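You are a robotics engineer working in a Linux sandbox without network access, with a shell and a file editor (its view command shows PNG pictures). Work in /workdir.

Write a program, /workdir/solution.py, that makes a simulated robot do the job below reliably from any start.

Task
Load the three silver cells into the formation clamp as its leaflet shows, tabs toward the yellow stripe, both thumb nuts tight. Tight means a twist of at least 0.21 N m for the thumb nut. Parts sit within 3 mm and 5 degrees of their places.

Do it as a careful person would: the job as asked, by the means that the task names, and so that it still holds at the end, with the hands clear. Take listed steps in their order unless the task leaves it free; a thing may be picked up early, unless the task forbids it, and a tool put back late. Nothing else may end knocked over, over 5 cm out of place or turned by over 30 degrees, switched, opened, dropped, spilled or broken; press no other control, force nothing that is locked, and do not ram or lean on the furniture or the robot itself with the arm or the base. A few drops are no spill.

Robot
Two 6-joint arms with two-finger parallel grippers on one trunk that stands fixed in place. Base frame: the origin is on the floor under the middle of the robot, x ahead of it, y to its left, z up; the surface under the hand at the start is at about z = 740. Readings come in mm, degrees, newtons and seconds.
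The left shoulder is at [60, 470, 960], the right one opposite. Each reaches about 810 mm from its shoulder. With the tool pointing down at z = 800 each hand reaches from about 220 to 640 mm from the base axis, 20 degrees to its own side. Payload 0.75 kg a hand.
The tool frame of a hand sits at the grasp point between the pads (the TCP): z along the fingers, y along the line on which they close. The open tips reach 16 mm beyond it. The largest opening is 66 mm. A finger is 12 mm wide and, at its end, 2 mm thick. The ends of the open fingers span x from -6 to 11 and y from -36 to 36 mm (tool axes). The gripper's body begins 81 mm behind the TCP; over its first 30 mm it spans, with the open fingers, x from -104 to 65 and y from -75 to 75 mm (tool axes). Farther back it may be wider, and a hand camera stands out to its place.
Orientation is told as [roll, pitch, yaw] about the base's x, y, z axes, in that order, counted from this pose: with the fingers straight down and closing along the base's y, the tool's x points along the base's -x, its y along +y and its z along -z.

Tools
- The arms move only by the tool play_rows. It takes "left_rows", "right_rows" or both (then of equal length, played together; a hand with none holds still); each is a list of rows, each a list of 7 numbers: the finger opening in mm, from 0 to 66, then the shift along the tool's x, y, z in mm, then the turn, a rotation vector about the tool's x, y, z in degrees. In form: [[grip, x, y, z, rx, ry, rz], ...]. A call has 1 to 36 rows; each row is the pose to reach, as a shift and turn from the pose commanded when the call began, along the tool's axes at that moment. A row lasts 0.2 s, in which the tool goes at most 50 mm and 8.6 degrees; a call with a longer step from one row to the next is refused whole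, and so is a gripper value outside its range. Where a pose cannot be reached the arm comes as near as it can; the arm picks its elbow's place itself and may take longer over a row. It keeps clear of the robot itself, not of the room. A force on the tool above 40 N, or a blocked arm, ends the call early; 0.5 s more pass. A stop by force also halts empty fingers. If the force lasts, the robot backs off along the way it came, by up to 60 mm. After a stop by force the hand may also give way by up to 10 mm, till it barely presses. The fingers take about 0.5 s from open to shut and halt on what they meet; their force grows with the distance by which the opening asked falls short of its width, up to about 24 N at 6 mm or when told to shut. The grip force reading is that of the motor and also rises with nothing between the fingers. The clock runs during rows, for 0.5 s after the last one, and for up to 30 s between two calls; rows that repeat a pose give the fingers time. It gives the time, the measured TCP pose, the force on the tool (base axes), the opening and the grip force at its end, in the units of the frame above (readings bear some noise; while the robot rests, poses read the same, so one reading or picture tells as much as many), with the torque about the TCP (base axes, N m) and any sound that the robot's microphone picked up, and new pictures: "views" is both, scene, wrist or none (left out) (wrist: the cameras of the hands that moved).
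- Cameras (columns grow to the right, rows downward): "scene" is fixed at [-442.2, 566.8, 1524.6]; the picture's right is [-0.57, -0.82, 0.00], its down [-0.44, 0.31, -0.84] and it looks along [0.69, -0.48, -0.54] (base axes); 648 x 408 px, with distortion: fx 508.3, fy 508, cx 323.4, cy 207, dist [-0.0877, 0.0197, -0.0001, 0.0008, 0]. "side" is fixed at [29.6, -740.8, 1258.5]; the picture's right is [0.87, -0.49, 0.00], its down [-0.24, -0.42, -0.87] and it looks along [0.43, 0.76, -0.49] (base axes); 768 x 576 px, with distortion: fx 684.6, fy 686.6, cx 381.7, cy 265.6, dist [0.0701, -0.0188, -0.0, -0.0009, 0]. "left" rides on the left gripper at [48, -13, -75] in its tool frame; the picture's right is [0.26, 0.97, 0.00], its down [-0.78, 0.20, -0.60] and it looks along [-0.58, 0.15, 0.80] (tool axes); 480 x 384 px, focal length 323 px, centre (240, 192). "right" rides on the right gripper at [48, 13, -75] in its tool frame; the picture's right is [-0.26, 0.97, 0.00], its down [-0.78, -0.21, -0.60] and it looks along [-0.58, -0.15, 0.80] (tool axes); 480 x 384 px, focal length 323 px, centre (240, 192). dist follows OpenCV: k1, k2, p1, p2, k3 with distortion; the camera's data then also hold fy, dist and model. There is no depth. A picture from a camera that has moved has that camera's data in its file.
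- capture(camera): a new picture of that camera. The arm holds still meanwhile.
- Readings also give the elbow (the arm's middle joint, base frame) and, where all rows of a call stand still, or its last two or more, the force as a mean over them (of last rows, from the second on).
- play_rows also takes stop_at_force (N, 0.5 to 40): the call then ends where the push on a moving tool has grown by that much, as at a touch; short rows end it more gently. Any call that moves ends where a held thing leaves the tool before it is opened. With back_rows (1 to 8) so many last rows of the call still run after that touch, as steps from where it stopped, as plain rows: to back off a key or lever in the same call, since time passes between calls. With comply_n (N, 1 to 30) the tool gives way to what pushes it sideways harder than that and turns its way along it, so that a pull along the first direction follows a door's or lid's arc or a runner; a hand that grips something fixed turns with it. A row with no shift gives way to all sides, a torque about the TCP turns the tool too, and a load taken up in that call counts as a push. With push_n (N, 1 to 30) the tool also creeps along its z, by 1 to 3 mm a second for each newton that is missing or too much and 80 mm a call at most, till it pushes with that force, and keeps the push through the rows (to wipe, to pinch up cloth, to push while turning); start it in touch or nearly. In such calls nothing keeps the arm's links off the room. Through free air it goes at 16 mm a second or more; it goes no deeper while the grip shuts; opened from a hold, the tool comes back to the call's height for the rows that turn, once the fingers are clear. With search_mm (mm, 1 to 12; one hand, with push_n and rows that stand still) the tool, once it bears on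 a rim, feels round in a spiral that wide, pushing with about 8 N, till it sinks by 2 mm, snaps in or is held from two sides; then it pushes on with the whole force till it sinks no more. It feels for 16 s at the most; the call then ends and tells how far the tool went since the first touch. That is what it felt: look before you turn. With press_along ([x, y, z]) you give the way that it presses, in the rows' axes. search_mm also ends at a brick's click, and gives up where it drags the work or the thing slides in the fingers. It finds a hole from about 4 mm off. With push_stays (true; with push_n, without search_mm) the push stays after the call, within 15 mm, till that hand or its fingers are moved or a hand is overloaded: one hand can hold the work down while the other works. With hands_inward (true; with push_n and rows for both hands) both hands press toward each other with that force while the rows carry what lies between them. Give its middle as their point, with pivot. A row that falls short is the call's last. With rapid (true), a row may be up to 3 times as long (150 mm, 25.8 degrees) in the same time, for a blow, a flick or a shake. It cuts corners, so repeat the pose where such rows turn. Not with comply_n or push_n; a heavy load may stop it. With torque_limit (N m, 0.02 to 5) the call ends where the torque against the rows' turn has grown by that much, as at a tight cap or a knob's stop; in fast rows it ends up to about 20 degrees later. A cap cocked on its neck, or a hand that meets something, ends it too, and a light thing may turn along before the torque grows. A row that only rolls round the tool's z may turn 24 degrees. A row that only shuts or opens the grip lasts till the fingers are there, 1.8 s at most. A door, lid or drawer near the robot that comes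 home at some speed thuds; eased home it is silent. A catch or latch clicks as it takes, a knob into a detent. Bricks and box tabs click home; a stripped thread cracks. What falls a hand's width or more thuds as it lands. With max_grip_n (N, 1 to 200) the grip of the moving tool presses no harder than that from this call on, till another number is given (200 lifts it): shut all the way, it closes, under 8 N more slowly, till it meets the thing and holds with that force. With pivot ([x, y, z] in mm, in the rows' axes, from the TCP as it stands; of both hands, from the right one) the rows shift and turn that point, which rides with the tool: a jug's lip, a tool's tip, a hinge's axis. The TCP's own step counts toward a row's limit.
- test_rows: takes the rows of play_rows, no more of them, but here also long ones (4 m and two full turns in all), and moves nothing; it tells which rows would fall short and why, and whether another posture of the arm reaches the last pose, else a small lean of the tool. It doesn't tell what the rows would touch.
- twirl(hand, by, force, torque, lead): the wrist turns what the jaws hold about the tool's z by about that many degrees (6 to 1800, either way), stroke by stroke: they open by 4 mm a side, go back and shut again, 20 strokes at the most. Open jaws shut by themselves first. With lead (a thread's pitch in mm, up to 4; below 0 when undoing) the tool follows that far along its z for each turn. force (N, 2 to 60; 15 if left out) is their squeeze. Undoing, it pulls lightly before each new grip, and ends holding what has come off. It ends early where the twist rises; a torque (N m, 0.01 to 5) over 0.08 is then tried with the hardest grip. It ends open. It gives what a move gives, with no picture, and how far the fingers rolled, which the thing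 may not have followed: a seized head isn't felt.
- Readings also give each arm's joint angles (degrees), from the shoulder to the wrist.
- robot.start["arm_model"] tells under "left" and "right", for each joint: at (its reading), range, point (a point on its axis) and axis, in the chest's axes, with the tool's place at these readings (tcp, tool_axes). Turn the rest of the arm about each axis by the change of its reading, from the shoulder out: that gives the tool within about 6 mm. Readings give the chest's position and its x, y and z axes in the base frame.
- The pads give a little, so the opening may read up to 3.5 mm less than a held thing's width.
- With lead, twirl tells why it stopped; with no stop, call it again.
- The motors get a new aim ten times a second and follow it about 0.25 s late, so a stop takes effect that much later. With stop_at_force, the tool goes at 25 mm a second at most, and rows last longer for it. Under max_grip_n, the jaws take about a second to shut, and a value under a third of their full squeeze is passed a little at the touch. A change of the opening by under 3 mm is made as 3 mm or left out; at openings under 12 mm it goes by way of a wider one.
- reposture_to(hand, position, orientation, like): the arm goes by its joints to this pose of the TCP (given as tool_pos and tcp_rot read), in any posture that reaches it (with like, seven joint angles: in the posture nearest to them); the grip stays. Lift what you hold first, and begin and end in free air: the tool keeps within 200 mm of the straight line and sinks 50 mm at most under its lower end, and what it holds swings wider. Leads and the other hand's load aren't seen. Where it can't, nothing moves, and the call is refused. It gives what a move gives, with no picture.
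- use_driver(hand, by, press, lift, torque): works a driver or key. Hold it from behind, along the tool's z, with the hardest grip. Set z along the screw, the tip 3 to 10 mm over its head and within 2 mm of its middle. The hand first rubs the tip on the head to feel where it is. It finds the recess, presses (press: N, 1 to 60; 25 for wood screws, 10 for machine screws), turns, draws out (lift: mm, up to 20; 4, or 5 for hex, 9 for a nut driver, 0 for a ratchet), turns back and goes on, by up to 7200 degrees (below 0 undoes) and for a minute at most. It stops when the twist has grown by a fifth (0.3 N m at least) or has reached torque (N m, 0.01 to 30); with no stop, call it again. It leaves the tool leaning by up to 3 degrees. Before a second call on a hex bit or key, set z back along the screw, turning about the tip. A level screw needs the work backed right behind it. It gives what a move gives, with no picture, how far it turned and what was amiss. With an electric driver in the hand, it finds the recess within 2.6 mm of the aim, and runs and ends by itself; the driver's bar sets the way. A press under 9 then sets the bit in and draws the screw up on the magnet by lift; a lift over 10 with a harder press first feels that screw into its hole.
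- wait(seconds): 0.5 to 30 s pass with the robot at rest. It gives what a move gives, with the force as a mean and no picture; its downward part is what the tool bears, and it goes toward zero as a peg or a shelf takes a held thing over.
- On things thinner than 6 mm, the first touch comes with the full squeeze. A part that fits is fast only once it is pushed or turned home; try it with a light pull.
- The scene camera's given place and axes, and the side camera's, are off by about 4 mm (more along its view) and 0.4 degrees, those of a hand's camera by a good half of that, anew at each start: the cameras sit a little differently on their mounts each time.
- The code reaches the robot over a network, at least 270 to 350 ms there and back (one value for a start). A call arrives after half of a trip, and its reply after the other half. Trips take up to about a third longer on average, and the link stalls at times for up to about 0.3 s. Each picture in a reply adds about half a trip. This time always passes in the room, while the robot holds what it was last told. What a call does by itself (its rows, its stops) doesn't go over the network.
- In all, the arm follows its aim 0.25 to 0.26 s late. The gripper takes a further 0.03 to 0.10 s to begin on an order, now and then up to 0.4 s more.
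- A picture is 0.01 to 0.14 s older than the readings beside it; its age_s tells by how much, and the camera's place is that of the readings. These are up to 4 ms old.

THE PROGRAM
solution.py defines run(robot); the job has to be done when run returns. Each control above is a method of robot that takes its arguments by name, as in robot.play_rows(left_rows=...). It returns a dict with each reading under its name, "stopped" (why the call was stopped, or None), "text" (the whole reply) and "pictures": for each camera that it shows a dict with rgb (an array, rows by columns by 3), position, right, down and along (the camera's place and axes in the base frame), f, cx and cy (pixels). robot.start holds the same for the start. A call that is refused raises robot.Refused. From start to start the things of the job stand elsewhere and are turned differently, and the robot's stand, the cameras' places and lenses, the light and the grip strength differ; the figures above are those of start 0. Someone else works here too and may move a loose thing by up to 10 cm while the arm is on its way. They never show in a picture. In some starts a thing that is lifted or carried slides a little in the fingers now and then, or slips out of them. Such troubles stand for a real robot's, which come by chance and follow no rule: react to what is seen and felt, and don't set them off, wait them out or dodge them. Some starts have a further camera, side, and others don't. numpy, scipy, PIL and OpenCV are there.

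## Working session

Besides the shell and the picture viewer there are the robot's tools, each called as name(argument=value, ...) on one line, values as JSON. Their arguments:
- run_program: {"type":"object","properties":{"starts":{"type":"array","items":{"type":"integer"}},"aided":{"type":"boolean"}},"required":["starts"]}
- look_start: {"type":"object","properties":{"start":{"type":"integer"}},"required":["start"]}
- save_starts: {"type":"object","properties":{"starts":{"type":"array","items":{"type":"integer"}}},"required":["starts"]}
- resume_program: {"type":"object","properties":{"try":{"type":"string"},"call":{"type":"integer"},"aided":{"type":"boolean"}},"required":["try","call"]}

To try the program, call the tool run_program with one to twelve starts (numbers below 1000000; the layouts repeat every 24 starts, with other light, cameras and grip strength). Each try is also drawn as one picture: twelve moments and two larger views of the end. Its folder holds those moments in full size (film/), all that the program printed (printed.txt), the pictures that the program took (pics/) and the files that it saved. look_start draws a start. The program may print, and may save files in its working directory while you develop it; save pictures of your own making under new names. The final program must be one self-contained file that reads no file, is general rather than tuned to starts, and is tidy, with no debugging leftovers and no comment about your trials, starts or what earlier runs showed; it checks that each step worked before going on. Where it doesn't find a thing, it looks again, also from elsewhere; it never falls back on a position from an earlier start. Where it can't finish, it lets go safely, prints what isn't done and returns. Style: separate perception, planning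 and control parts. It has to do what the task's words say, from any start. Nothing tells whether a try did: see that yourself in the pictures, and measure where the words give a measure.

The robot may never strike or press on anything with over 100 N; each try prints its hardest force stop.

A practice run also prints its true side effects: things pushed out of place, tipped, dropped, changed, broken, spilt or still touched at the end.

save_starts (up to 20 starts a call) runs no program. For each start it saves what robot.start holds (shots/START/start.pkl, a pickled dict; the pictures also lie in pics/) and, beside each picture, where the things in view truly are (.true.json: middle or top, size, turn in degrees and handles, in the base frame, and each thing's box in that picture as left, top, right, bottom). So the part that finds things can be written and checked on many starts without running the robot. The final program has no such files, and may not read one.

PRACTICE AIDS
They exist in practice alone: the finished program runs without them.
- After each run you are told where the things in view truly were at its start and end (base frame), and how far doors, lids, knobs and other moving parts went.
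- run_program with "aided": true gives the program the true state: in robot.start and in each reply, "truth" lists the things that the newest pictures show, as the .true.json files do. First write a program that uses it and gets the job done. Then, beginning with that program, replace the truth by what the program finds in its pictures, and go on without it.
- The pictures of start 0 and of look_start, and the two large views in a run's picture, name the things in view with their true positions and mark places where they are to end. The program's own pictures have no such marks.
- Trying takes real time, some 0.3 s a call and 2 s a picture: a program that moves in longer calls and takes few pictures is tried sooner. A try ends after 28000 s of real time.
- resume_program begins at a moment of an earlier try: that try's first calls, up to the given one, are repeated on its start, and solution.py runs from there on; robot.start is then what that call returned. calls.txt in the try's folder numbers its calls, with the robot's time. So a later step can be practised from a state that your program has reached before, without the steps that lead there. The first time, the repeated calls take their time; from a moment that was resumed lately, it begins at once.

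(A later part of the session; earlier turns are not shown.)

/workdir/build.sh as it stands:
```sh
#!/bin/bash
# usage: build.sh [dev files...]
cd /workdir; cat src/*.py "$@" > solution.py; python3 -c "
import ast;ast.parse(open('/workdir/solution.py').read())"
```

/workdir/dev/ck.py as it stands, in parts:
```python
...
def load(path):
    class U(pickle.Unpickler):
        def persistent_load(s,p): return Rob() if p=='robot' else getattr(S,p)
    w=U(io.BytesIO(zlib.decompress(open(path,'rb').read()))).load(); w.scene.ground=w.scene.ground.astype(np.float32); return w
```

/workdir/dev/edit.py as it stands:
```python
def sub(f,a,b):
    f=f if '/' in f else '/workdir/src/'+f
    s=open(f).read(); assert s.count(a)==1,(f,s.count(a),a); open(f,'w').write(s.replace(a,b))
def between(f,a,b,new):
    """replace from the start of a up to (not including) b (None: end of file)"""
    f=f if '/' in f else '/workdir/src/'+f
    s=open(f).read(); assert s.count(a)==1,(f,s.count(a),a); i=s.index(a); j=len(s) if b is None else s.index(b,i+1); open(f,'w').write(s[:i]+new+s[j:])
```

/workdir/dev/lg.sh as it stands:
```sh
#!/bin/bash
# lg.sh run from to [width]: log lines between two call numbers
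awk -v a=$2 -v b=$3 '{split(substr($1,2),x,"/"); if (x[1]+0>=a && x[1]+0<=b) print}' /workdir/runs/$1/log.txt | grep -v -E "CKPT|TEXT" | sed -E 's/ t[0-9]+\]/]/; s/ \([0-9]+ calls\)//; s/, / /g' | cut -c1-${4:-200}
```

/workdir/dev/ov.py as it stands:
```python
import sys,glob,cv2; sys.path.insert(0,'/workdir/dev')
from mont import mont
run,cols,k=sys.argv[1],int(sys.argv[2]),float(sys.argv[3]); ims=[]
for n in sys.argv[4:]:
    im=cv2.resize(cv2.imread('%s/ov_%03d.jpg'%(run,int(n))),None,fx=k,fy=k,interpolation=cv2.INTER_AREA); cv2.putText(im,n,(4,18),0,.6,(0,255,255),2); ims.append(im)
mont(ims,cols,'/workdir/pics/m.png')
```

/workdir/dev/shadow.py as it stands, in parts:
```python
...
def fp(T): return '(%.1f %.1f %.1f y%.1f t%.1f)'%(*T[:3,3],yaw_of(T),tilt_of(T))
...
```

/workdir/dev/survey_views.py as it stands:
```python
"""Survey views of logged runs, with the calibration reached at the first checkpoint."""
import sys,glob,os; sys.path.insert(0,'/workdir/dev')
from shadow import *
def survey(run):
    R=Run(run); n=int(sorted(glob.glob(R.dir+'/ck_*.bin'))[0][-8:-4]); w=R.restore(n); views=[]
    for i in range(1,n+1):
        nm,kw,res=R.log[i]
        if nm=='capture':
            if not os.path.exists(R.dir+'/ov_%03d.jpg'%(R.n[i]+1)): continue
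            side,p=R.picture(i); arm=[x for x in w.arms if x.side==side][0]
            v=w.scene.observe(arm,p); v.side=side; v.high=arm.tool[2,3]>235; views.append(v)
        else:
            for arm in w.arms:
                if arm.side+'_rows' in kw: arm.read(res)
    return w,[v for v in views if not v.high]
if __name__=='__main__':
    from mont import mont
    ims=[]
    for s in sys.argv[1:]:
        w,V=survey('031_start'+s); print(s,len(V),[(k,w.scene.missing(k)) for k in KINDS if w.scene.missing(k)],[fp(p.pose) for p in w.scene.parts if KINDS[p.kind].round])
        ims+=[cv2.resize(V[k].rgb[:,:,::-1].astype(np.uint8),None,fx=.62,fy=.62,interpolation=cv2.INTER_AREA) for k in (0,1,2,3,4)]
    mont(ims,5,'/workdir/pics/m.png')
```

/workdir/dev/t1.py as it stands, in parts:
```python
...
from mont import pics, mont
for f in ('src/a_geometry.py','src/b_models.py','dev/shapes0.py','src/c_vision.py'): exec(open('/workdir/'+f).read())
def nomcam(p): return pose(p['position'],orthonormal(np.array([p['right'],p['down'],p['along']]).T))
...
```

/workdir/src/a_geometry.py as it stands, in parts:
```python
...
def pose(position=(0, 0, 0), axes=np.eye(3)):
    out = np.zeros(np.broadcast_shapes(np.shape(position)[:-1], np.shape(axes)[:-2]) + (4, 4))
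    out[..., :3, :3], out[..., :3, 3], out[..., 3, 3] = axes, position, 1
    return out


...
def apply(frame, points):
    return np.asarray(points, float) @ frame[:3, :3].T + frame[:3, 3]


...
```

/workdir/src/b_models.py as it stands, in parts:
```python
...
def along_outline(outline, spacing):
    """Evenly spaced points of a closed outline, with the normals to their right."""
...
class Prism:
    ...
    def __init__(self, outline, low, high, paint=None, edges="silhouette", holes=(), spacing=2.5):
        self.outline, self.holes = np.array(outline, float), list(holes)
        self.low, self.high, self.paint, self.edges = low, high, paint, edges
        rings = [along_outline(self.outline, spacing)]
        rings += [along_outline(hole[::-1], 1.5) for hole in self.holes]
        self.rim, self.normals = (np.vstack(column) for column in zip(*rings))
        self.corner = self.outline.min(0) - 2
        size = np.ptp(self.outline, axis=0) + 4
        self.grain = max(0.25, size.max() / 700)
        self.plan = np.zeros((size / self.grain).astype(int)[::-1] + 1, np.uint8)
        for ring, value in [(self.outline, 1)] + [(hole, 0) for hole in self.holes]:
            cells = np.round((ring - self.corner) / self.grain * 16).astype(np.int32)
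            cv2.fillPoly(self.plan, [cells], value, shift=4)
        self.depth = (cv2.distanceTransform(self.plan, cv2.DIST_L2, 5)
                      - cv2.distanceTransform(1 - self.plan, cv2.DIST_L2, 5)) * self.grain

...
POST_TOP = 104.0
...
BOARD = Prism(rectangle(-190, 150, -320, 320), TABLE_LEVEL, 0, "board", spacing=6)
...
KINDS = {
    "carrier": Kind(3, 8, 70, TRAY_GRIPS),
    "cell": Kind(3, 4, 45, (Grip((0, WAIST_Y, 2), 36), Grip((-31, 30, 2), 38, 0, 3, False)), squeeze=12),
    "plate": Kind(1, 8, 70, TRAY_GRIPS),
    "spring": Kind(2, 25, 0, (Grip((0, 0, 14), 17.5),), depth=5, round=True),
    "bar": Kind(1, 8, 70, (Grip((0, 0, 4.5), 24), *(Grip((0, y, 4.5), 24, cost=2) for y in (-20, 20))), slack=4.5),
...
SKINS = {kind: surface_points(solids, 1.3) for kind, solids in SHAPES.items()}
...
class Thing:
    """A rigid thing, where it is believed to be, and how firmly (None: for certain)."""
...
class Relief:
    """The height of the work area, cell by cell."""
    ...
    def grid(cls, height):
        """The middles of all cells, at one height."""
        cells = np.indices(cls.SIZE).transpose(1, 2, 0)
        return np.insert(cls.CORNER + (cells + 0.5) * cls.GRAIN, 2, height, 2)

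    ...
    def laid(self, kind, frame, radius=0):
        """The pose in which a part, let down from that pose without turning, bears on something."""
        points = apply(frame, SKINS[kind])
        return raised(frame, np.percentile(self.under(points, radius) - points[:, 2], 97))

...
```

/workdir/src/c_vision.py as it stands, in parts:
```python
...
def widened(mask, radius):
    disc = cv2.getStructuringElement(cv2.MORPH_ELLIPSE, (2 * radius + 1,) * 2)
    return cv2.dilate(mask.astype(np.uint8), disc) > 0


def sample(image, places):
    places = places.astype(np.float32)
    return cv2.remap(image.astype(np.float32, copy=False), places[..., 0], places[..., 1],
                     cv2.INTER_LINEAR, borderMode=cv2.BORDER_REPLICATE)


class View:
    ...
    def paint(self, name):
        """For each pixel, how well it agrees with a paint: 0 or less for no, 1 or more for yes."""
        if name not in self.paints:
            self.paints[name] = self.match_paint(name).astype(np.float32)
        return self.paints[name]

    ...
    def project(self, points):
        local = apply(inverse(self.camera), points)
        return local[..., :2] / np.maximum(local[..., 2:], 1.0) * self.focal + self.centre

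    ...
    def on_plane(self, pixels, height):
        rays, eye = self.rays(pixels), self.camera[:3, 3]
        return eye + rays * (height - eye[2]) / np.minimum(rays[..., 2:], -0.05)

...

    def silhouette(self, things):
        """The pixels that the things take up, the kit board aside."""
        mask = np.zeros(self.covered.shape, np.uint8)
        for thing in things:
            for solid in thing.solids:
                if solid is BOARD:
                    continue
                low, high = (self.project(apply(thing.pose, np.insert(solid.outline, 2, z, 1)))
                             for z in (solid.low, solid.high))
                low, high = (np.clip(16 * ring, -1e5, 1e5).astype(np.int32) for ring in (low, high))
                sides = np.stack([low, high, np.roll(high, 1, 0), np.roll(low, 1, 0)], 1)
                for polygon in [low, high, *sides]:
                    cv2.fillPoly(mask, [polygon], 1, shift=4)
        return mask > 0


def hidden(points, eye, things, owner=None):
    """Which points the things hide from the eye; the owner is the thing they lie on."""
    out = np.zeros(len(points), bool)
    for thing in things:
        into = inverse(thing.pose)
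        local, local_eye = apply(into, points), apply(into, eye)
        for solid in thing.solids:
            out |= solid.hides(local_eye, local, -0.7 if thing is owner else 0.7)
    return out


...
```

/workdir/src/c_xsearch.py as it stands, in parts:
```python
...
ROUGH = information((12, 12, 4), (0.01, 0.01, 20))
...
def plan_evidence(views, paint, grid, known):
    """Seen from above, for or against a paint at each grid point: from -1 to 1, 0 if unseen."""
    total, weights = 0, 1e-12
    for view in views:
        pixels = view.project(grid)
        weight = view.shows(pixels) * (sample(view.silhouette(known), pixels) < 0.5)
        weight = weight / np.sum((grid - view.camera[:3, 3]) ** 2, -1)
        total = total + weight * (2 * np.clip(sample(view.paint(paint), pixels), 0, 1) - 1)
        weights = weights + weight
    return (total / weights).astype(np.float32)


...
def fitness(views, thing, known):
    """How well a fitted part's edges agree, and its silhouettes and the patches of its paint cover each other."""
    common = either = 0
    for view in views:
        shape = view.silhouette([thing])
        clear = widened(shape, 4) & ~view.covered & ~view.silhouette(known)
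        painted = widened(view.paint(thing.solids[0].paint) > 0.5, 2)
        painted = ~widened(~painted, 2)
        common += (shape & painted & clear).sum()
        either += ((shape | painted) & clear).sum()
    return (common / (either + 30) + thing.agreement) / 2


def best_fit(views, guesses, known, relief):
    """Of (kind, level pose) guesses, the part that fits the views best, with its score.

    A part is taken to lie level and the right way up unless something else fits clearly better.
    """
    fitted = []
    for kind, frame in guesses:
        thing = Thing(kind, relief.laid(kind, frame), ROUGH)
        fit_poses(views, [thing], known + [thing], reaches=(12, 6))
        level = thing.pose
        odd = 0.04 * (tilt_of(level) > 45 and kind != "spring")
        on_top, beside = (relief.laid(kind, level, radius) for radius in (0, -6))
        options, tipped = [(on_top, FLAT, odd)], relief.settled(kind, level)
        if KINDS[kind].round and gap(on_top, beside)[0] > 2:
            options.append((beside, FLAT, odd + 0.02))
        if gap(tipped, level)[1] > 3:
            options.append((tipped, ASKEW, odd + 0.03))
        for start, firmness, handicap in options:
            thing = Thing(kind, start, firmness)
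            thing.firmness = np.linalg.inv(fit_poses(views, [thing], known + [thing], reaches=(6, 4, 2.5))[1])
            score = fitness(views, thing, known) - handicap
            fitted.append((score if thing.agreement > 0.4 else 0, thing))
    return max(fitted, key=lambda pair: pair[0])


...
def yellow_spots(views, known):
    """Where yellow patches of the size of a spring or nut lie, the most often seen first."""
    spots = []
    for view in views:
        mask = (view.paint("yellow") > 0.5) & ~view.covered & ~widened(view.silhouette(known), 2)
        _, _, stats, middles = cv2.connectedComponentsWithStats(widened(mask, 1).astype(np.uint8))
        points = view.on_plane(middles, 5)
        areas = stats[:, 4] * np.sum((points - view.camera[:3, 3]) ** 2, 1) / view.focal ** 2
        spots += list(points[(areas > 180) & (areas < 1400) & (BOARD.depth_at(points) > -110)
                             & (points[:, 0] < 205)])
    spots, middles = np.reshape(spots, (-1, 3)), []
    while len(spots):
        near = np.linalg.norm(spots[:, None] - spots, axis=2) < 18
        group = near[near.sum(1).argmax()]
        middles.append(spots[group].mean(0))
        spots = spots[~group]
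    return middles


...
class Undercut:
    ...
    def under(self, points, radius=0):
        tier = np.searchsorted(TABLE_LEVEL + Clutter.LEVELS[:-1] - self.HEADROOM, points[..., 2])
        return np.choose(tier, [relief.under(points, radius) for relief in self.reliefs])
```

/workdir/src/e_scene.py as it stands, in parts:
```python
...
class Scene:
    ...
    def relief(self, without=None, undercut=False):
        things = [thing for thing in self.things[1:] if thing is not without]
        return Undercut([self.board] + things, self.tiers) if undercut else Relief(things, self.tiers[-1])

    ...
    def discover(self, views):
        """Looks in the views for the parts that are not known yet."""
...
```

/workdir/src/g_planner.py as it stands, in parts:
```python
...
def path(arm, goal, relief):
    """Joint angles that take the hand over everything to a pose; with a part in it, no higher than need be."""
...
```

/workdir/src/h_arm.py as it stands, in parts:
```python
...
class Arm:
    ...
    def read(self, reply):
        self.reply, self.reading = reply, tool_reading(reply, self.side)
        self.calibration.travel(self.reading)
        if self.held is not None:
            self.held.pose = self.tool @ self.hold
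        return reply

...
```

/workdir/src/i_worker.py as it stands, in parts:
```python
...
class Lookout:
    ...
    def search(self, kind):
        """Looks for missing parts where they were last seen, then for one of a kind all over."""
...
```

```bash
cd /workdir && python3 - <<'E'
import glob,re
for d in sorted(glob.glob('runs/03[3467]_*')):
    try: lines=open(d+'/log.txt').read().split('\n')
    except: continue
    cur=None; lastlook=''
    for i,l in enumerate(lines):
        m=re.search(r'plan === (\w+) (\w+) grip(\([^)]*\)) lean (\d+).*final (\w+) (\([^)]*\))',l)
        if m: cur=m
        m=re.search(r' look . (\([^)]*\))',l)
        if m: lastlook=m.group(1)
        if 'SETBACK' in l and 'slipped' in l:
            nxt=[x for x in lines[i:] if 'plan ===' in x][:1]; lk=[re.search(r' look . (\([^)]*\))',x).group(1) for x in lines[i:] if ' look ' in x][:1]
            n=re.search(r'plan === (\w+) .*final \w+ (\([^)]*\))',nxt[0]) if nxt else None
            print(d[5:],l.split()[0],cur.group(1),cur.group(3).replace(' ',''),'lean',cur.group(4),'last',lastlook,'then',lk,'->',n and n.groups())
E
```

```text
033_start38 [694/181 nut (0,0,9.5) lean 32 last (3 -69 94) then ['(-112 -46 177)'] -> None
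033_start44 [820/205 nut (0,0,9.5) lean 16 last (-19 -76 95) then ['(-133 19 178)'] -> None
033_start45 [225/75 plate (0,-72,4.5) lean 32 last (113 -71 29) then ['(-8 -54 172)'] -> ('plate', '(64.7 -69.0 10.6 y-35.8 t9.7)')
033_start45 [879/195 nut (0,0,9.5) lean 8 last (-2 -69 94) then ['(-118 -44 182)'] -> None
033_start45 [900/200 nut (0,0,9.5) lean 8 last (1 -71 98) then ['(-117 -38 180)'] -> None
033_start45 [937/210 nut (0,0,9.5) lean 8 last (-8 -72 98) then ['(-124 -43 179)'] -> None
033_start47 [230/78 carrier (-37,30,4.5) lean 12 last (61 247 22) then ['(-4 284 82)'] -> ('carrier', '(59.0 285.5 -0.1 y51.1 t0.0)')
033_start47 [655/191 nut (0,0,9.5) lean 0 last (138 -397 15) then ['(71 -250 82)'] -> ('nut', '(77.4 -272.1 0.0 y15.5 t0.0)')
034_start57 [151/50 carrier (0,-12.0,4.5) lean 12 last (-146 147 27) then ['(-119 94 85)'] -> ('carrier', '(-120.3 115.9 -0.0 y-80.2 t0.0)')
034_start58 [230/79 plate (0,-72,4.5) lean 28 last (108 -72 21) then ['(-46 -3 175)'] -> None
036_start73 [294/92 plate (0,-12.0,4.5) lean 36 last (112 -11 28) then ['(2 -12 181)'] -> ('plate', '(79.5 1.2 8.0 y67.3 t180.0)')
036_start73 [750/198 nut (0,0,9.5) lean 0 last (70 -256 19) then ['(70 -261 72)'] -> ('nut', '(70.6 -259.1 0.0 y155.2 t0.0)')
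036_start73 [763/201 nut (0,0,9.5) lean 8 last (70 -258 19) then ['(72 -261 75)'] -> ('nut', '(62.3 -261.2 0.0 y-135.8 t0.0)')
036_start75 [340/112 spring (0,0,14) lean 32 last (-200 -185 33) then ['(-105 -54 89)'] -> ('spring', '(-10.1 -330.9 -8.9 y1.7 t0.0)')
036_start75 [405/129 spring (0,0,14) lean 48 last (-163 -105 27) then ['(-167 -107 74)'] -> ('spring', '(-157.5 -126.2 8.7 y95.9 t90.0)')
036_start75 [516/166 bar (0,20,4.5) lean 40 last (-3 -18 112) then ['(-1 -21 162)'] -> ('bar', '(9.7 22.1 80.8 y-164.5 t29.4)')
036_start77 [197/65 carrier (0,-12.0,4.5) lean 16 last (-107 86 15) then ['(-109 83 63)'] -> ('carrier', '(-107.9 94.1 0.0 y-0.0 t0.0)')
036_start81 [146/48 carrier (0,-12.0,4.5) lean 12 last (-160 169 20) then ['(-134 130 87)'] -> ('carrier', '(-139.1 155.3 0.0 y-58.9 t0.0)')
036_start82 [692/178 nut (0,0,9.5) lean 4 last (-0 -72 97) then ['(-112 -43 180)'] -> None
036_start83 [323/112 bar (0,20,4.5) lean 16 last (-145 -19 16) then ['(-146 -20 71)'] -> ('bar', '(-146.0 -0.8 -0.2 y-0.2 t0.0)')
037_start62 [586/160 nut (0,0,9.5) lean 0 last (0 -71 97) then ['(-114 -43 180)'] -> None
037_start64 [807/207 nut (0,0,9.5) lean 0 last (1 -74 95) then ['(-125 23 186)'] -> None
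037_start65 [451/156 nut (0,0,9.5) lean 16 last (-131 161 18) then ['(-133 166 68)'] -> ('nut', '(-134.2 162.1 -0.0 y-164.9 t0.0)')
```

```bash
cd /workdir && dev/lg.sh 036_start73 290 345 190 | grep -v "held\|glide\|set_grip"; ls dev; sed -n 1,40p dev/t_plan2.py
```

```text
[293/92] look r (112 -11 28) corr -0.2 0.0 0.1 bas 13/17 pla 105/106 | pla(115.6 1.7 22.0 y-16.7 t1.1)
[294/92] !!! SETBACK something slipped out of the right hand
[297/93] look r (2 -12 181) corr 0.1 -0.3 0.2 boa 46/47 bas 282/437 car 117/135 cel 138/156 bar 53/64 spr 57/68 | bas(-0.3 -0.4 -0.2 y-0.0 t0.2) car(-0.5 -0.6 39.3 y0.3 t0.2) cel(-0.3 -0.5 4
[297/93] discover 1.2s plate(79.5 1.2 8.0 y67.3 t180.0) 142/144
[297/93] recover !!! recovered
[297/93] plan === plate right grip(0 -72 4.5) lean 156 skew 8 cost 59.2 final False (79.5 1.2 8.0 y67.3 t180.0) -> (-165.0 223.0 8.0 y0.0 t180.0)
[299/94] look r (68 -69 44) corr 0.3 -0.3 -0.0 bas 33/56 car 3/26 cel 25/25 pla 94/94 | bas(-0.6 -0.3 -0.2 y-0.1 t0.2)
[301/95] look r (69 -69 15) corr 0.1 0.0 -0.2 bas 10/20 car 4/24 pla 83/83 | 
[301/95] align True [-0.9 -0.5 -2.3] [0.3 0.1 -0.3]
[304/95] sink [1.7 0.2 0.7] [0.3 -0.4 0.1] z=3.8 F=[-5.9 -3.3 4.8]
[308/96] look r (70 -69 24) corr 0.1 -0.0 0.4 bas 15/23 car 3/26 pla 67/67 | pla(69.2 0.6 26.7 y175.7 t178.4)
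[310/97] look r (-151 157 25) corr 0.4 -0.0 -0.1 bar 16/25 pla 67/67 | pla(-171.0 223.5 26.3 y-174.1 t177.6)
[315/97] sink [0.4 0.5 3.4] [0.8 0.5 0.0] z=4.4 F=[0.9 0.9 3.5]
[319/98] look r (-143 157 55) corr 0.1 -0.0 0.3 boa 17/18 bar 32/38 pla 102/102 | 
[319/98] plan === plate left grip(-37 30 4.5) lean 132 skew 0 cost 26.7 final False (-165.2 221.4 7.2 y135.2 t179.1) -> (-48.1 176.8 25.0 y-75.0 t74.0)
[322/99] look l (-141 262 42) corr -0.5 -0.4 0.5 boa 19/22 pla 58/152 | 
[322/99] discover 1.3s plate(-166.1 223.0 7.9 y-86.5 t180.0) 73/171
[322/99] !!! SETBACK the plate is not where it was
[325/100] look l (-140 261 85) corr 0.7 -0.7 1.4 boa 22/22 pla 76/93 | 
[325/100] discover 0.0s 
[325/100] recover !!! recovered
[325/100] plan === plate left grip(-37 30 4.5) lean 140 skew 0 cost 28.1 final False (-166.1 222.9 7.8 y35.2 t179.9) -> (-11.7 195.7 25.0 y-45.0 t74.0)
[327/101] look l (-138 260 51) corr 0.1 0.0 -0.5 boa 25/26 pla 161/198 | 
[329/102] look l (-142 261 15) corr 0.0 0.1 0.1 pla 85/137 | 
[331/102] align True [-0.3 0.5 -1.5] [0.9 -0.0 -0.0]
[333/102] sink [-0.1 -1.1 0.9] [0.0 -0.4 0.1] z=5.2 F=[0.2 -0.6 3.1]
[336/103] look l (-142 261 31) corr -0.0 -0.2 0.0 pla 36/83 | pla(-166.3 222.1 34.4 y-13.9 t178.9)
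[339/104] look l (5 224 75) corr 0.2 -0.1 -0.0 boa 29/29 bas 93/141 car 10/45 car 30/30 cel 19/22 pla 37/83 | bas(-0.6 -0.3 -0.2 y-0.2 t0.1) car(-0.9 -0.7 39.5 y0.0 t0.2) pla(-12.3 198.2 41.
[342/104] sink [1.6 -1.1 2.3] [-0.3 -0.2 0.1] z=59.3 F=[-2.5 -0.3 2.5]
D.pkl
body.py
cams11.pkl
ck.py
devlog.py
dist.py
edit.py
exp1.py
exp10.py
exp11.py
exp12.py
exp13.py
exp14.py
exp15.py
exp16.py
exp17.py
exp18.py
exp19.py
exp2.py
exp3.py
exp4.py
exp5.py
exp6.py
exp7.py
exp8.py
exp9.py
geo.py
kin0.py
lg.sh
lib0.py
mk_nutset.py
mont.py
ov.py
replay.py
sh.sh
shadow.py
shapes0.py
smoke.py
survey_views.py
t1.py
t10.py
t2.py
t3.py
t4.py
t5.py
t6.py
t7.py
t7b.py
t8.py
t9.py
t_bar0.py
t_barbias.py
t_barfix.py
t_base.py
t_basemove.py
t_body.py
t_body2.py
t_body3.py
t_body4.py
t_crop.py
t_disc.py
t_enter.py
t_first.py
t_flip.py
t_hull.py
t_hull2.py
t_k.py
t_kit.py
t_kit2.py
t_lead.py
t_nut.py
t_nut2.py
t_nut3.py
t_nut4.py
t_paint.py
t_perch.py
t_plan.py
t_plan2.py
t_plate.py
t_plate2.py
t_plate3.py
t_plate4.py
t_plate5.py
t_shirt.py
t_shirt2.py
t_slant.py
t_slant2.py
t_survey.py
t_view.py
trk0.py
u1.py
u2.py
"""Plans whole jobs from the surveyed scenes of a batch."""
import sys,time; sys.path.insert(0,'/workdir/dev')
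from survey_views import *
import os
def scene(s):
    f='/workdir/cache/sv_%s.pkl'%s
    if not os.path.exists(f):
        w,V=survey(glob.glob('/workdir/runs/03[134]_start'+s)[0].split('/')[-1]); w.scene.parts=[]; w.scene.discover(V)
        for v in V: v.paints={}
        pickle.dump((w,V),open(f,'wb'))
    w,V=pickle.load(open(f,'rb')); sc=w.scene
    for a in w.arms: a.kinematics.limits[2,0]=max(a.kinematics.limits[2,0],np.degrees(a.kinematics.slopes[1]-a.kinematics.slopes[0])+LEAST_BEND)
    sc.clutter=Clutter(); sc.map_ground(V,trunk_heights(w.arms[0]))
    return w,V
def txt(m,n,k):
    f=lambda T:'%d'%round(angle_between(T[:3,2],-UP)); a,b=f(m.source@m.approach),f(m.destination@m.grasp.tool); sk=gap(m.approach,m.grasp.tool)[1]
    return ('[%.0f]'%m.cost if n==0 else '+')+m.grasp.arm.side[0].upper()+['','l','e','e'][KINDS[k].grips.index(m.grasp.grip)]+a+('>'+b if a!=b else '')+('s%d'%round(sk) if sk>1 else '')
if __name__=='__main__':
  for s in sys.argv[1:]:
    w,V=scene(s); sc=w.scene; out=[]; t=time.time()
    for k,y,z in STEPS:
        x=k[:2]+':'
        for n in range(5):
            ms=[m for m in (Router(w.arms,sc,p,flat_pose(0,y,z)).first_move() for p in sc.loose(k)) if m] or [m for m in (Router(w.arms,sc,p,flat_pose(0,y,z),(),True).first_move() for p in sc.loose(k)) if m]
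            if not ms: x+='NONE!!'+str([fp(p.pose) for p in sc.loose(k)]); break
            m=min(ms,key=lambda m:m.cost); x+=txt(m,n,k); m.part.pose=m.destination
            if m.final: m.part.placed=True; break
        out.append(x)
    print(s,'%.0fs'%(time.time()-t),' '.join(out),flush=True)
```

```bash
cd /workdir && dev/lg.sh 036_start73 343 375 190 | grep -v "held\|glide\|set_grip"; python3 dev/ov.py runs/036_start73 4 0.48 92 93 94 97 98 99 101 103 104 105 106 108
```

```text
[348/105] look l (-75 233 138) corr 0.6 -0.3 0.0 boa 114/114 bas 67/99 car 4/26 car 26/27 cel 21/24 | bas(-0.7 -0.3 -0.2 y-0.2 t0.1) car(-1.1 -0.8 39.4 y0.2 t0.2)
[350/106] look l (-105 176 121) corr -0.0 -0.1 -0.1 boa 71/71 bas 47/76 car 0/17 | bas(-0.5 -0.3 -0.1 y-0.1 t0.1)
[352/107] look l (-28 293 126) corr 0.2 -0.2 -0.3 boa 153/160 bas 223/387 car 13/46 car 73/79 cel 88/98 bar 25/30 spr 68/68 spr 53/68 nut 71/88 nut 98/105 | bas(-0.2 -0.2 -0.2 y-0.1 t0.1) ca
[352/107] discover 1.4s plate(-23.3 208.6 -0.0 y-45.3 t0.1) 641/665
[352/107] plan === plate left grip(-37 30 4.5) lean 0 skew 0 cost 8.2 final False (-23.3 208.6 -0.0 y-45.3 t0.1) -> (-137.0 139.0 0.0 y-90.0 t0.0)
[354/108] look l (-29 256 43) corr 0.5 -0.5 0.1 boa 53/53 bas 22/22 pla 139/147 | 
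[356/109] look l (-29 255 14) corr -0.0 0.2 -0.4 boa 30/30 bas 19/21 pla 110/125 | 
[356/109] align True [-0.5 -0.4 -0.5] [-0.0 -0.1 -0.2]
[358/109] sink [0.9 0.3 -0.2] [0.0 -0.2 0.5] z=0.8 F=[-2.5 1.6 4.3]
[362/110] look l (-30 258 21) corr -0.0 -0.2 -0.1 boa 31/31 pla 81/87 | pla(-25.2 210.5 19.9 y-45.7 t0.8)
[364/111] look l (-107 174 18) corr 0.2 -0.4 -0.4 bas 75/122 car 7/33 bar 57/67 pla 81/87 | bas(-0.2 -0.4 -0.1 y0.0 t0.1) pla(-137.6 137.6 17.7 y-90.6 t0.2)
[369/111] sink [1.6 0.3 1.6] [-0.9 0.4 0.0] z=0.6 F=[-5.3 7.1 6.8]
[373/112] look l (-108 175 49) corr 0.3 -0.1 -0.1 boa 24/25 bas 144/226 car 15/45 cel 14/17 bar 77/104 spr 35/36 pla 137/154 | bas(-0.2 -0.1 -0.1 y0.0 t0.1)
[373/112] plan === plate right grip(0 -12.0 4.5) lean 8 skew 0 cost 1.8 final True (-135.6 140.3 -0.4 y-90.6 t0.2) -> (-0.2 -0.1 51.5 y0.0 t0.0)
```

View /workdir/pics/m.png

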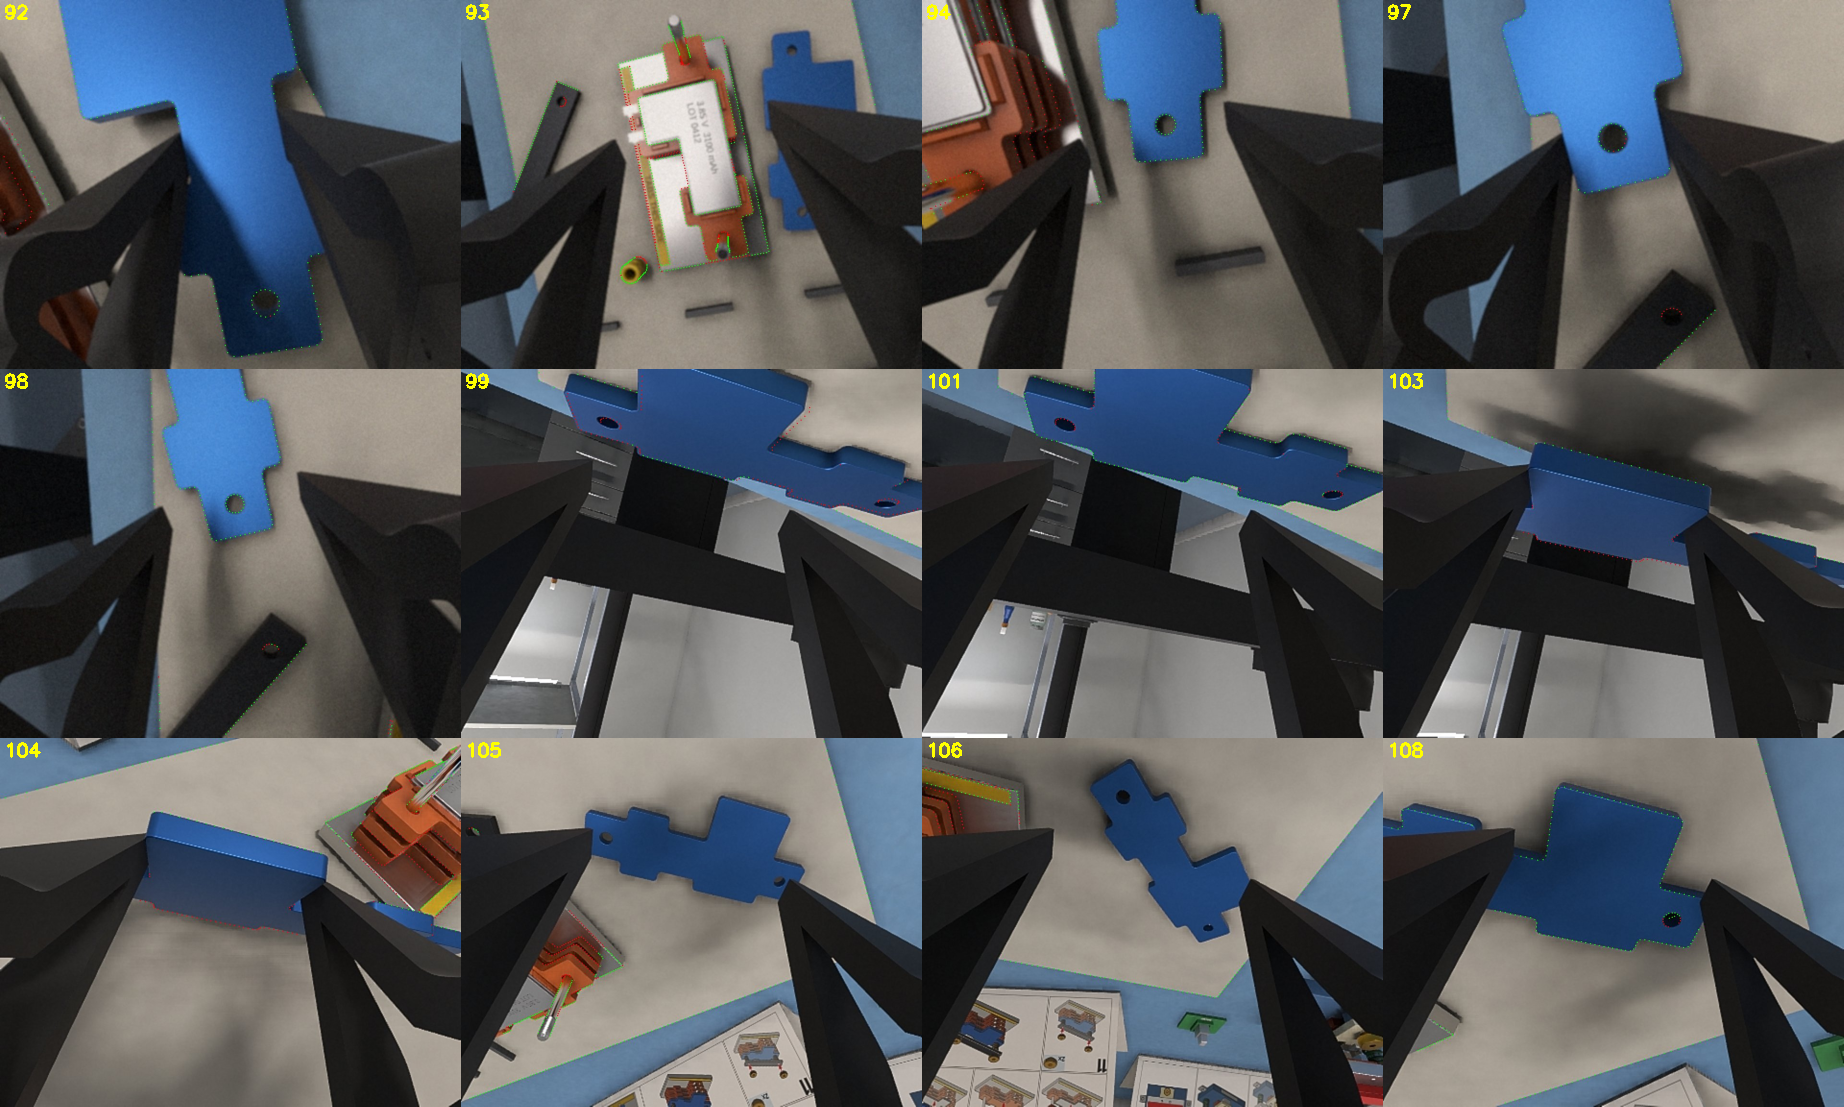

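```bash
cd /workdir && cp -r src bak/s10 && cat > /tmp/e2.py <<'E'
import sys; sys.path.insert(0,'/workdir/dev')
from edit import *
between('c_vision.py','    def silhouette(self, things):','def hidden(','''    def silhouette(self, things, above=-np.inf, paint=None):
        """The pixels that the things take up, the kit board aside.

        What stays under a height is left out, unless it could pass for something of a paint.
        """
        mask, solids = np.zeros(self.covered.shape, np.uint8), []
        for thing in things:
            for solid in thing.solids:
                rings = apply(thing.pose, [np.insert(solid.outline, 2, z, 1) for z in (solid.low, solid.high)])
                solids += [] if solid is BOARD else [(rings[..., 2].max(), solid.paint, rings)]
        for top, colour, rings in sorted(solids, key=lambda solid: solid[0]):
            counts = top > above or colour == paint or (colour, paint) == ("stripe", "yellow")
            low, high = np.clip(16 * self.project(rings), -1e5, 1e5).astype(np.int32)
            sides = np.stack([low, high, np.roll(high, 1, 0), np.roll(low, 1, 0)], 1)
            for polygon in [low, high, *sides]:
                cv2.fillPoly(mask, [polygon], int(counts), shift=4)
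        return mask > 0


''')
sub('c_xsearch.py','(sample(view.silhouette(known), pixels) < 0.5)','(sample(view.silhouette(known, grid[0, 0, 2], paint), pixels) < 0.5)')
sub('c_xsearch.py','''    common = either = 0
    for view in views:''','''    paint, foot = thing.solids[0].paint, apply(thing.pose, SKINS[thing.kind])[:, 2].min()
    common = either = 0
    for view in views:''')
sub('c_xsearch.py','''~view.silhouette(known)
        painted = widened(view.paint(thing.solids[0].paint) > 0.5, 2)''','''~view.silhouette(known, foot + 2, paint)
        painted = widened(view.paint(paint) > 0.5, 2)''')
sub('c_xsearch.py','''        thing = Thing(kind, relief.laid(kind, frame), ROUGH)''','''        thing = Thing(kind, relief.laid(kind, frame, -6 * KINDS[kind].round), ROUGH)''')
between('c_xsearch.py','''    spots = []
    for view in views:
        mask = (view.paint("yellow")''','''        areas = stats''','''    spots, relief = [], Relief(known)
    for view in views:
        mask = (view.paint("yellow") > 0.5) & ~view.covered & ~widened(view.silhouette(known, np.inf, "yellow"), 2)
        _, _, stats, middles = cv2.connectedComponentsWithStats(widened(mask, 1).astype(np.uint8))
        points = view.on_plane(middles, 5)
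        for level in np.arange(15, min(POST_TOP, view.camera[2, 3] - 40), 5):
            higher = view.on_plane(middles, level)
            points = np.where(relief.under(higher, -6)[:, None] > level - 10, higher, points)
''')
E
python3 /tmp/e2.py && grep -n "def apply" -A4 src/a_geometry.py && cat dev/survey_views.py && ls cache | tr '\n' ' '
```

```text
27:def apply(frame, points):
28-    return np.asarray(points, float) @ frame[:3, :3].T + frame[:3, 3]
29-
30-
31-def unit(vector):
"""Survey views of logged runs, with the calibration reached at the first checkpoint."""
import sys,glob,os; sys.path.insert(0,'/workdir/dev')
from shadow import *
def survey(run):
    R=Run(run); n=int(sorted(glob.glob(R.dir+'/ck_*.bin'))[0][-8:-4]); w=R.restore(n); views=[]
    for i in range(1,n+1):
        nm,kw,res=R.log[i]
        if nm=='capture':
            if not os.path.exists(R.dir+'/ov_%03d.jpg'%(R.n[i]+1)): continue
            side,p=R.picture(i); arm=[x for x in w.arms if x.side==side][0]
            v=w.scene.observe(arm,p); v.side=side; v.high=arm.tool[2,3]>235; views.append(v)
        else:
            for arm in w.arms:
                if arm.side+'_rows' in kw: arm.read(res)
    return w,[v for v in views if not v.high]
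if __name__=='__main__':
    from mont import mont
    ims=[]
    for s in sys.argv[1:]:
        w,V=survey('031_start'+s); print(s,len(V),[(k,w.scene.missing(k)) for k in KINDS if w.scene.missing(k)],[fp(p.pose) for p in w.scene.parts if KINDS[p.kind].round])
        ims+=[cv2.resize(V[k].rgb[:,:,::-1].astype(np.uint8),None,fx=.62,fy=.62,interpolation=cv2.INTER_AREA) for k in (0,1,2,3,4)]
    mont(ims,5,'/workdir/pics/m.png')
shirt50.pkl sv_24.pkl sv_25.pkl sv_26.pkl sv_27.pkl sv_28.pkl sv_29.pkl sv_30.pkl sv_31.pkl sv_32.pkl sv_33.pkl sv_34.pkl sv_35.pkl sv_36.pkl sv_37.pkl sv_38.pkl sv_39.pkl sv_40.pkl sv_41.pkl sv_42.pkl sv_43.pkl sv_44.pkl sv_45.pkl sv_46.pkl sv_47.pkl sv_48.pkl sv_49.pkl sv_50.pkl sv_51.pkl sv_52.pkl sv_53.pkl sv_54.pkl sv_55.pkl sv_56.pkl sv_57.pkl sv_58.pkl sv_59.pkl 
```

```bash
cd /workdir && python3 - <<'E'
import sys; sys.path.insert(0,'/workdir/dev')
from edit import *
sub('c_vision.py','''        mask, solids = np.zeros(self.covered.shape, np.uint8), []
        for thing in things:
            for solid in thing.solids:
                rings = apply(thing.pose, [np.insert(solid.outline, 2, z, 1) for z in (solid.low, solid.high)])
                solids += [] if solid is BOARD else [(rings[..., 2].max(), solid.paint, rings)]
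        for top, colour, rings in sorted(solids, key=lambda solid: solid[0]):
            counts = top > above or colour == paint or (colour, paint) == ("stripe", "yellow")
''','''        solids = [(apply(thing.pose, solid.rings), solid.paint or thing.solids[0].paint)
                  for thing in things for solid in thing.solids if solid is not BOARD]
        mask = np.zeros(self.covered.shape, np.uint8)
        for rings, colour in sorted(solids, key=lambda solid: solid[0][..., 2].max()):
            counts = rings[..., 2].max() > above or colour == paint or (colour, paint) == ("stripe", "yellow")
''')
sub('b_models.py','''        rings = [along_outline(self.outline, spacing)]
        rings += [along_outline(hole[::-1], 1.5) for hole in self.holes]
        self.rim, self.normals = (np.vstack(column) for column in zip(*rings))
''','''        self.rings = np.array([np.insert(self.outline, 2, z, 1) for z in (low, high)])
        rims = [along_outline(self.outline, spacing)] + [along_outline(hole[::-1], 1.5) for hole in self.holes]
        self.rim, self.normals = (np.vstack(column) for column in zip(*rims))
''')
E
./build.sh && cat > dev/t_redisc.py <<'E'
"""Discovery from the survey views with the current build, against what the run itself had found."""
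import sys,time; sys.path.insert(0,'/workdir/dev')
from survey_views import *
for run in sys.argv[1:]:
    f='/workdir/cache/sv_%s.pkl'%run[-2:]
    if not os.path.exists(f):
        w,V=survey(run)
        for v in V: v.paints={}
        pickle.dump((w,V),open(f,'wb'))
    w,V=pickle.load(open(f,'rb')); sc=w.scene; old=sc.parts; sc.parts=[]; t=time.process_time()
    sc.discover(V); out=[]
    for p in old:
        c=lambda q:apply(q.pose,KINDS[q.kind].middle)
        q=min([q for q in sc.parts if q.kind==p.kind],key=lambda q:np.linalg.norm(c(q)-c(p)),default=None)
        if q is None or np.linalg.norm(c(q)-c(p))>1.5 or abs(abs(q.pose[2,2])-abs(p.pose[2,2]))>.1: out.append('%s %s -> %s'%(p.kind,fp(p.pose),q and fp(q.pose)+' %d/%d'%(q.matched,q.expected)))
    print(run,'%.0fs'%(time.process_time()-t),len(old),len(sc.parts),'left spots',[s.round().tolist() for s in yellow_spots(V,sc.things)],*out,flush=True)
E
(OMP_NUM_THREADS=1 python3 dev/t_redisc.py $(ls runs | grep 036_) > /tmp/rd1.txt 2>&1 &) ; OMP_NUM_THREADS=1 timeout 570 python3 dev/t_redisc.py $(ls runs | grep 037_) > /tmp/rd2.txt 2>&1; cat /tmp/rd1.txt /tmp/rd2.txt
```

```text
036_start72 21s 12 12 left spots [] nut (34.4 -324.5 -7.6 y-51.6 t37.5) -> (32.5 -323.4 -3.8 y-43.4 t44.3) 468/543
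036_start73 27s 12 12 left spots [[-57.0, -17.0, 20.0], [-57.0, -70.0, 15.0], [-57.0, 41.0, 15.0]]
036_start74 22s 12 12 left spots []
036_start75 22s 12 12 left spots []
036_start76 28s 12 12 left spots [[-58.0, -19.0, 20.0], [-57.0, -69.0, 15.0], [-57.0, 22.0, 15.0]]
036_start77 32s 12 11 left spots [[156.0, -225.0, 5.0], [-57.0, -21.0, 20.0], [-57.0, -70.0, 15.0], [-56.0, 20.0, 15.0]] nut (153.8 -227.1 -3.2 y-56.1 t25.0) -> (-43.3 -284.9 -0.1 y-41.3 t0.0) 365/372
036_start78 29s 12 12 left spots [[-57.0, -18.0, 20.0], [-56.0, -68.0, 15.0], [-57.0, 17.0, 15.0]]
036_start79 22s 12 12 left spots []
036_start80 30s 12 12 left spots [[-57.0, -20.0, 20.0], [-56.0, -73.0, 15.0]]
036_start81 22s 12 12 left spots []
036_start82 30s 12 12 left spots [[-58.0, -20.0, 20.0], [-57.0, -70.0, 15.0], [-56.0, 19.0, 15.0]]
036_start83 28s 12 12 left spots [[-57.0, -21.0, 20.0], [-56.0, -70.0, 15.0], [-57.0, 22.0, 15.0]]
037_start60 29s 12 12 left spots [[-58.0, -18.0, 20.0], [-57.0, -72.0, 15.0], [-57.0, 18.0, 15.0]] spring (153.5 -235.1 5.9 y63.8 t109.6) -> (158.5 -233.9 -9.0 y13.3 t0.0) 132/145
037_start61 28s 12 12 left spots [[-6.0, -360.0, 5.0]]
037_start62 29s 12 12 left spots [[-57.0, -19.0, 20.0], [-56.0, -68.0, 15.0], [-57.0, 16.0, 15.0]]
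037_start63 20s 12 12 left spots []
037_start64 22s 12 12 left spots []
037_start65 33s 12 11 left spots [[157.0, -239.0, 5.0], [-58.0, -20.0, 20.0], [202.0, -52.0, 5.0], [-57.0, -69.0, 15.0], [204.0, -142.0, 5.0], [203.0, -110.0, 5.0], [-57.0, 16.0, 15.0]] nut (-50.6 -324.0 -6.8 y-51.3 t38.2) -> (-50.9 -323.1 -3.4 y-22.0 t44.3) 415/443 nut (151.6 -239.0 -1.6 y41.2 t43.4) -> (-50.9 -323.1 -3.4 y-22.0 t44.3) 415/443
037_start66 32s 12 12 left spots [[-57.0, -21.0, 20.0], [-57.0, -68.0, 15.0], [-57.0, 19.0, 15.0]] nut (155.2 -210.5 -5.6 y-29.8 t26.0) -> (153.5 -210.4 -4.6 y-29.5 t47.6) 238/511
037_start67 27s 12 12 left spots [[-57.0, -21.0, 20.0], [-56.0, -69.0, 15.0], [-56.0, 21.0, 15.0]]
037_start68 33s 12 12 left spots [[-58.0, -19.0, 20.0], [-57.0, -74.0, 15.0], [-57.0, 29.0, 15.0]]
037_start69 28s 12 12 left spots [[-58.0, -19.0, 20.0], [-57.0, -73.0, 15.0], [-57.0, 18.0, 15.0]]
037_start70 28s 12 12 left spots [[205.0, -215.0, 5.0]]
037_start71 23s 12 12 left spots [[197.0, -211.0, 5.0]]
```

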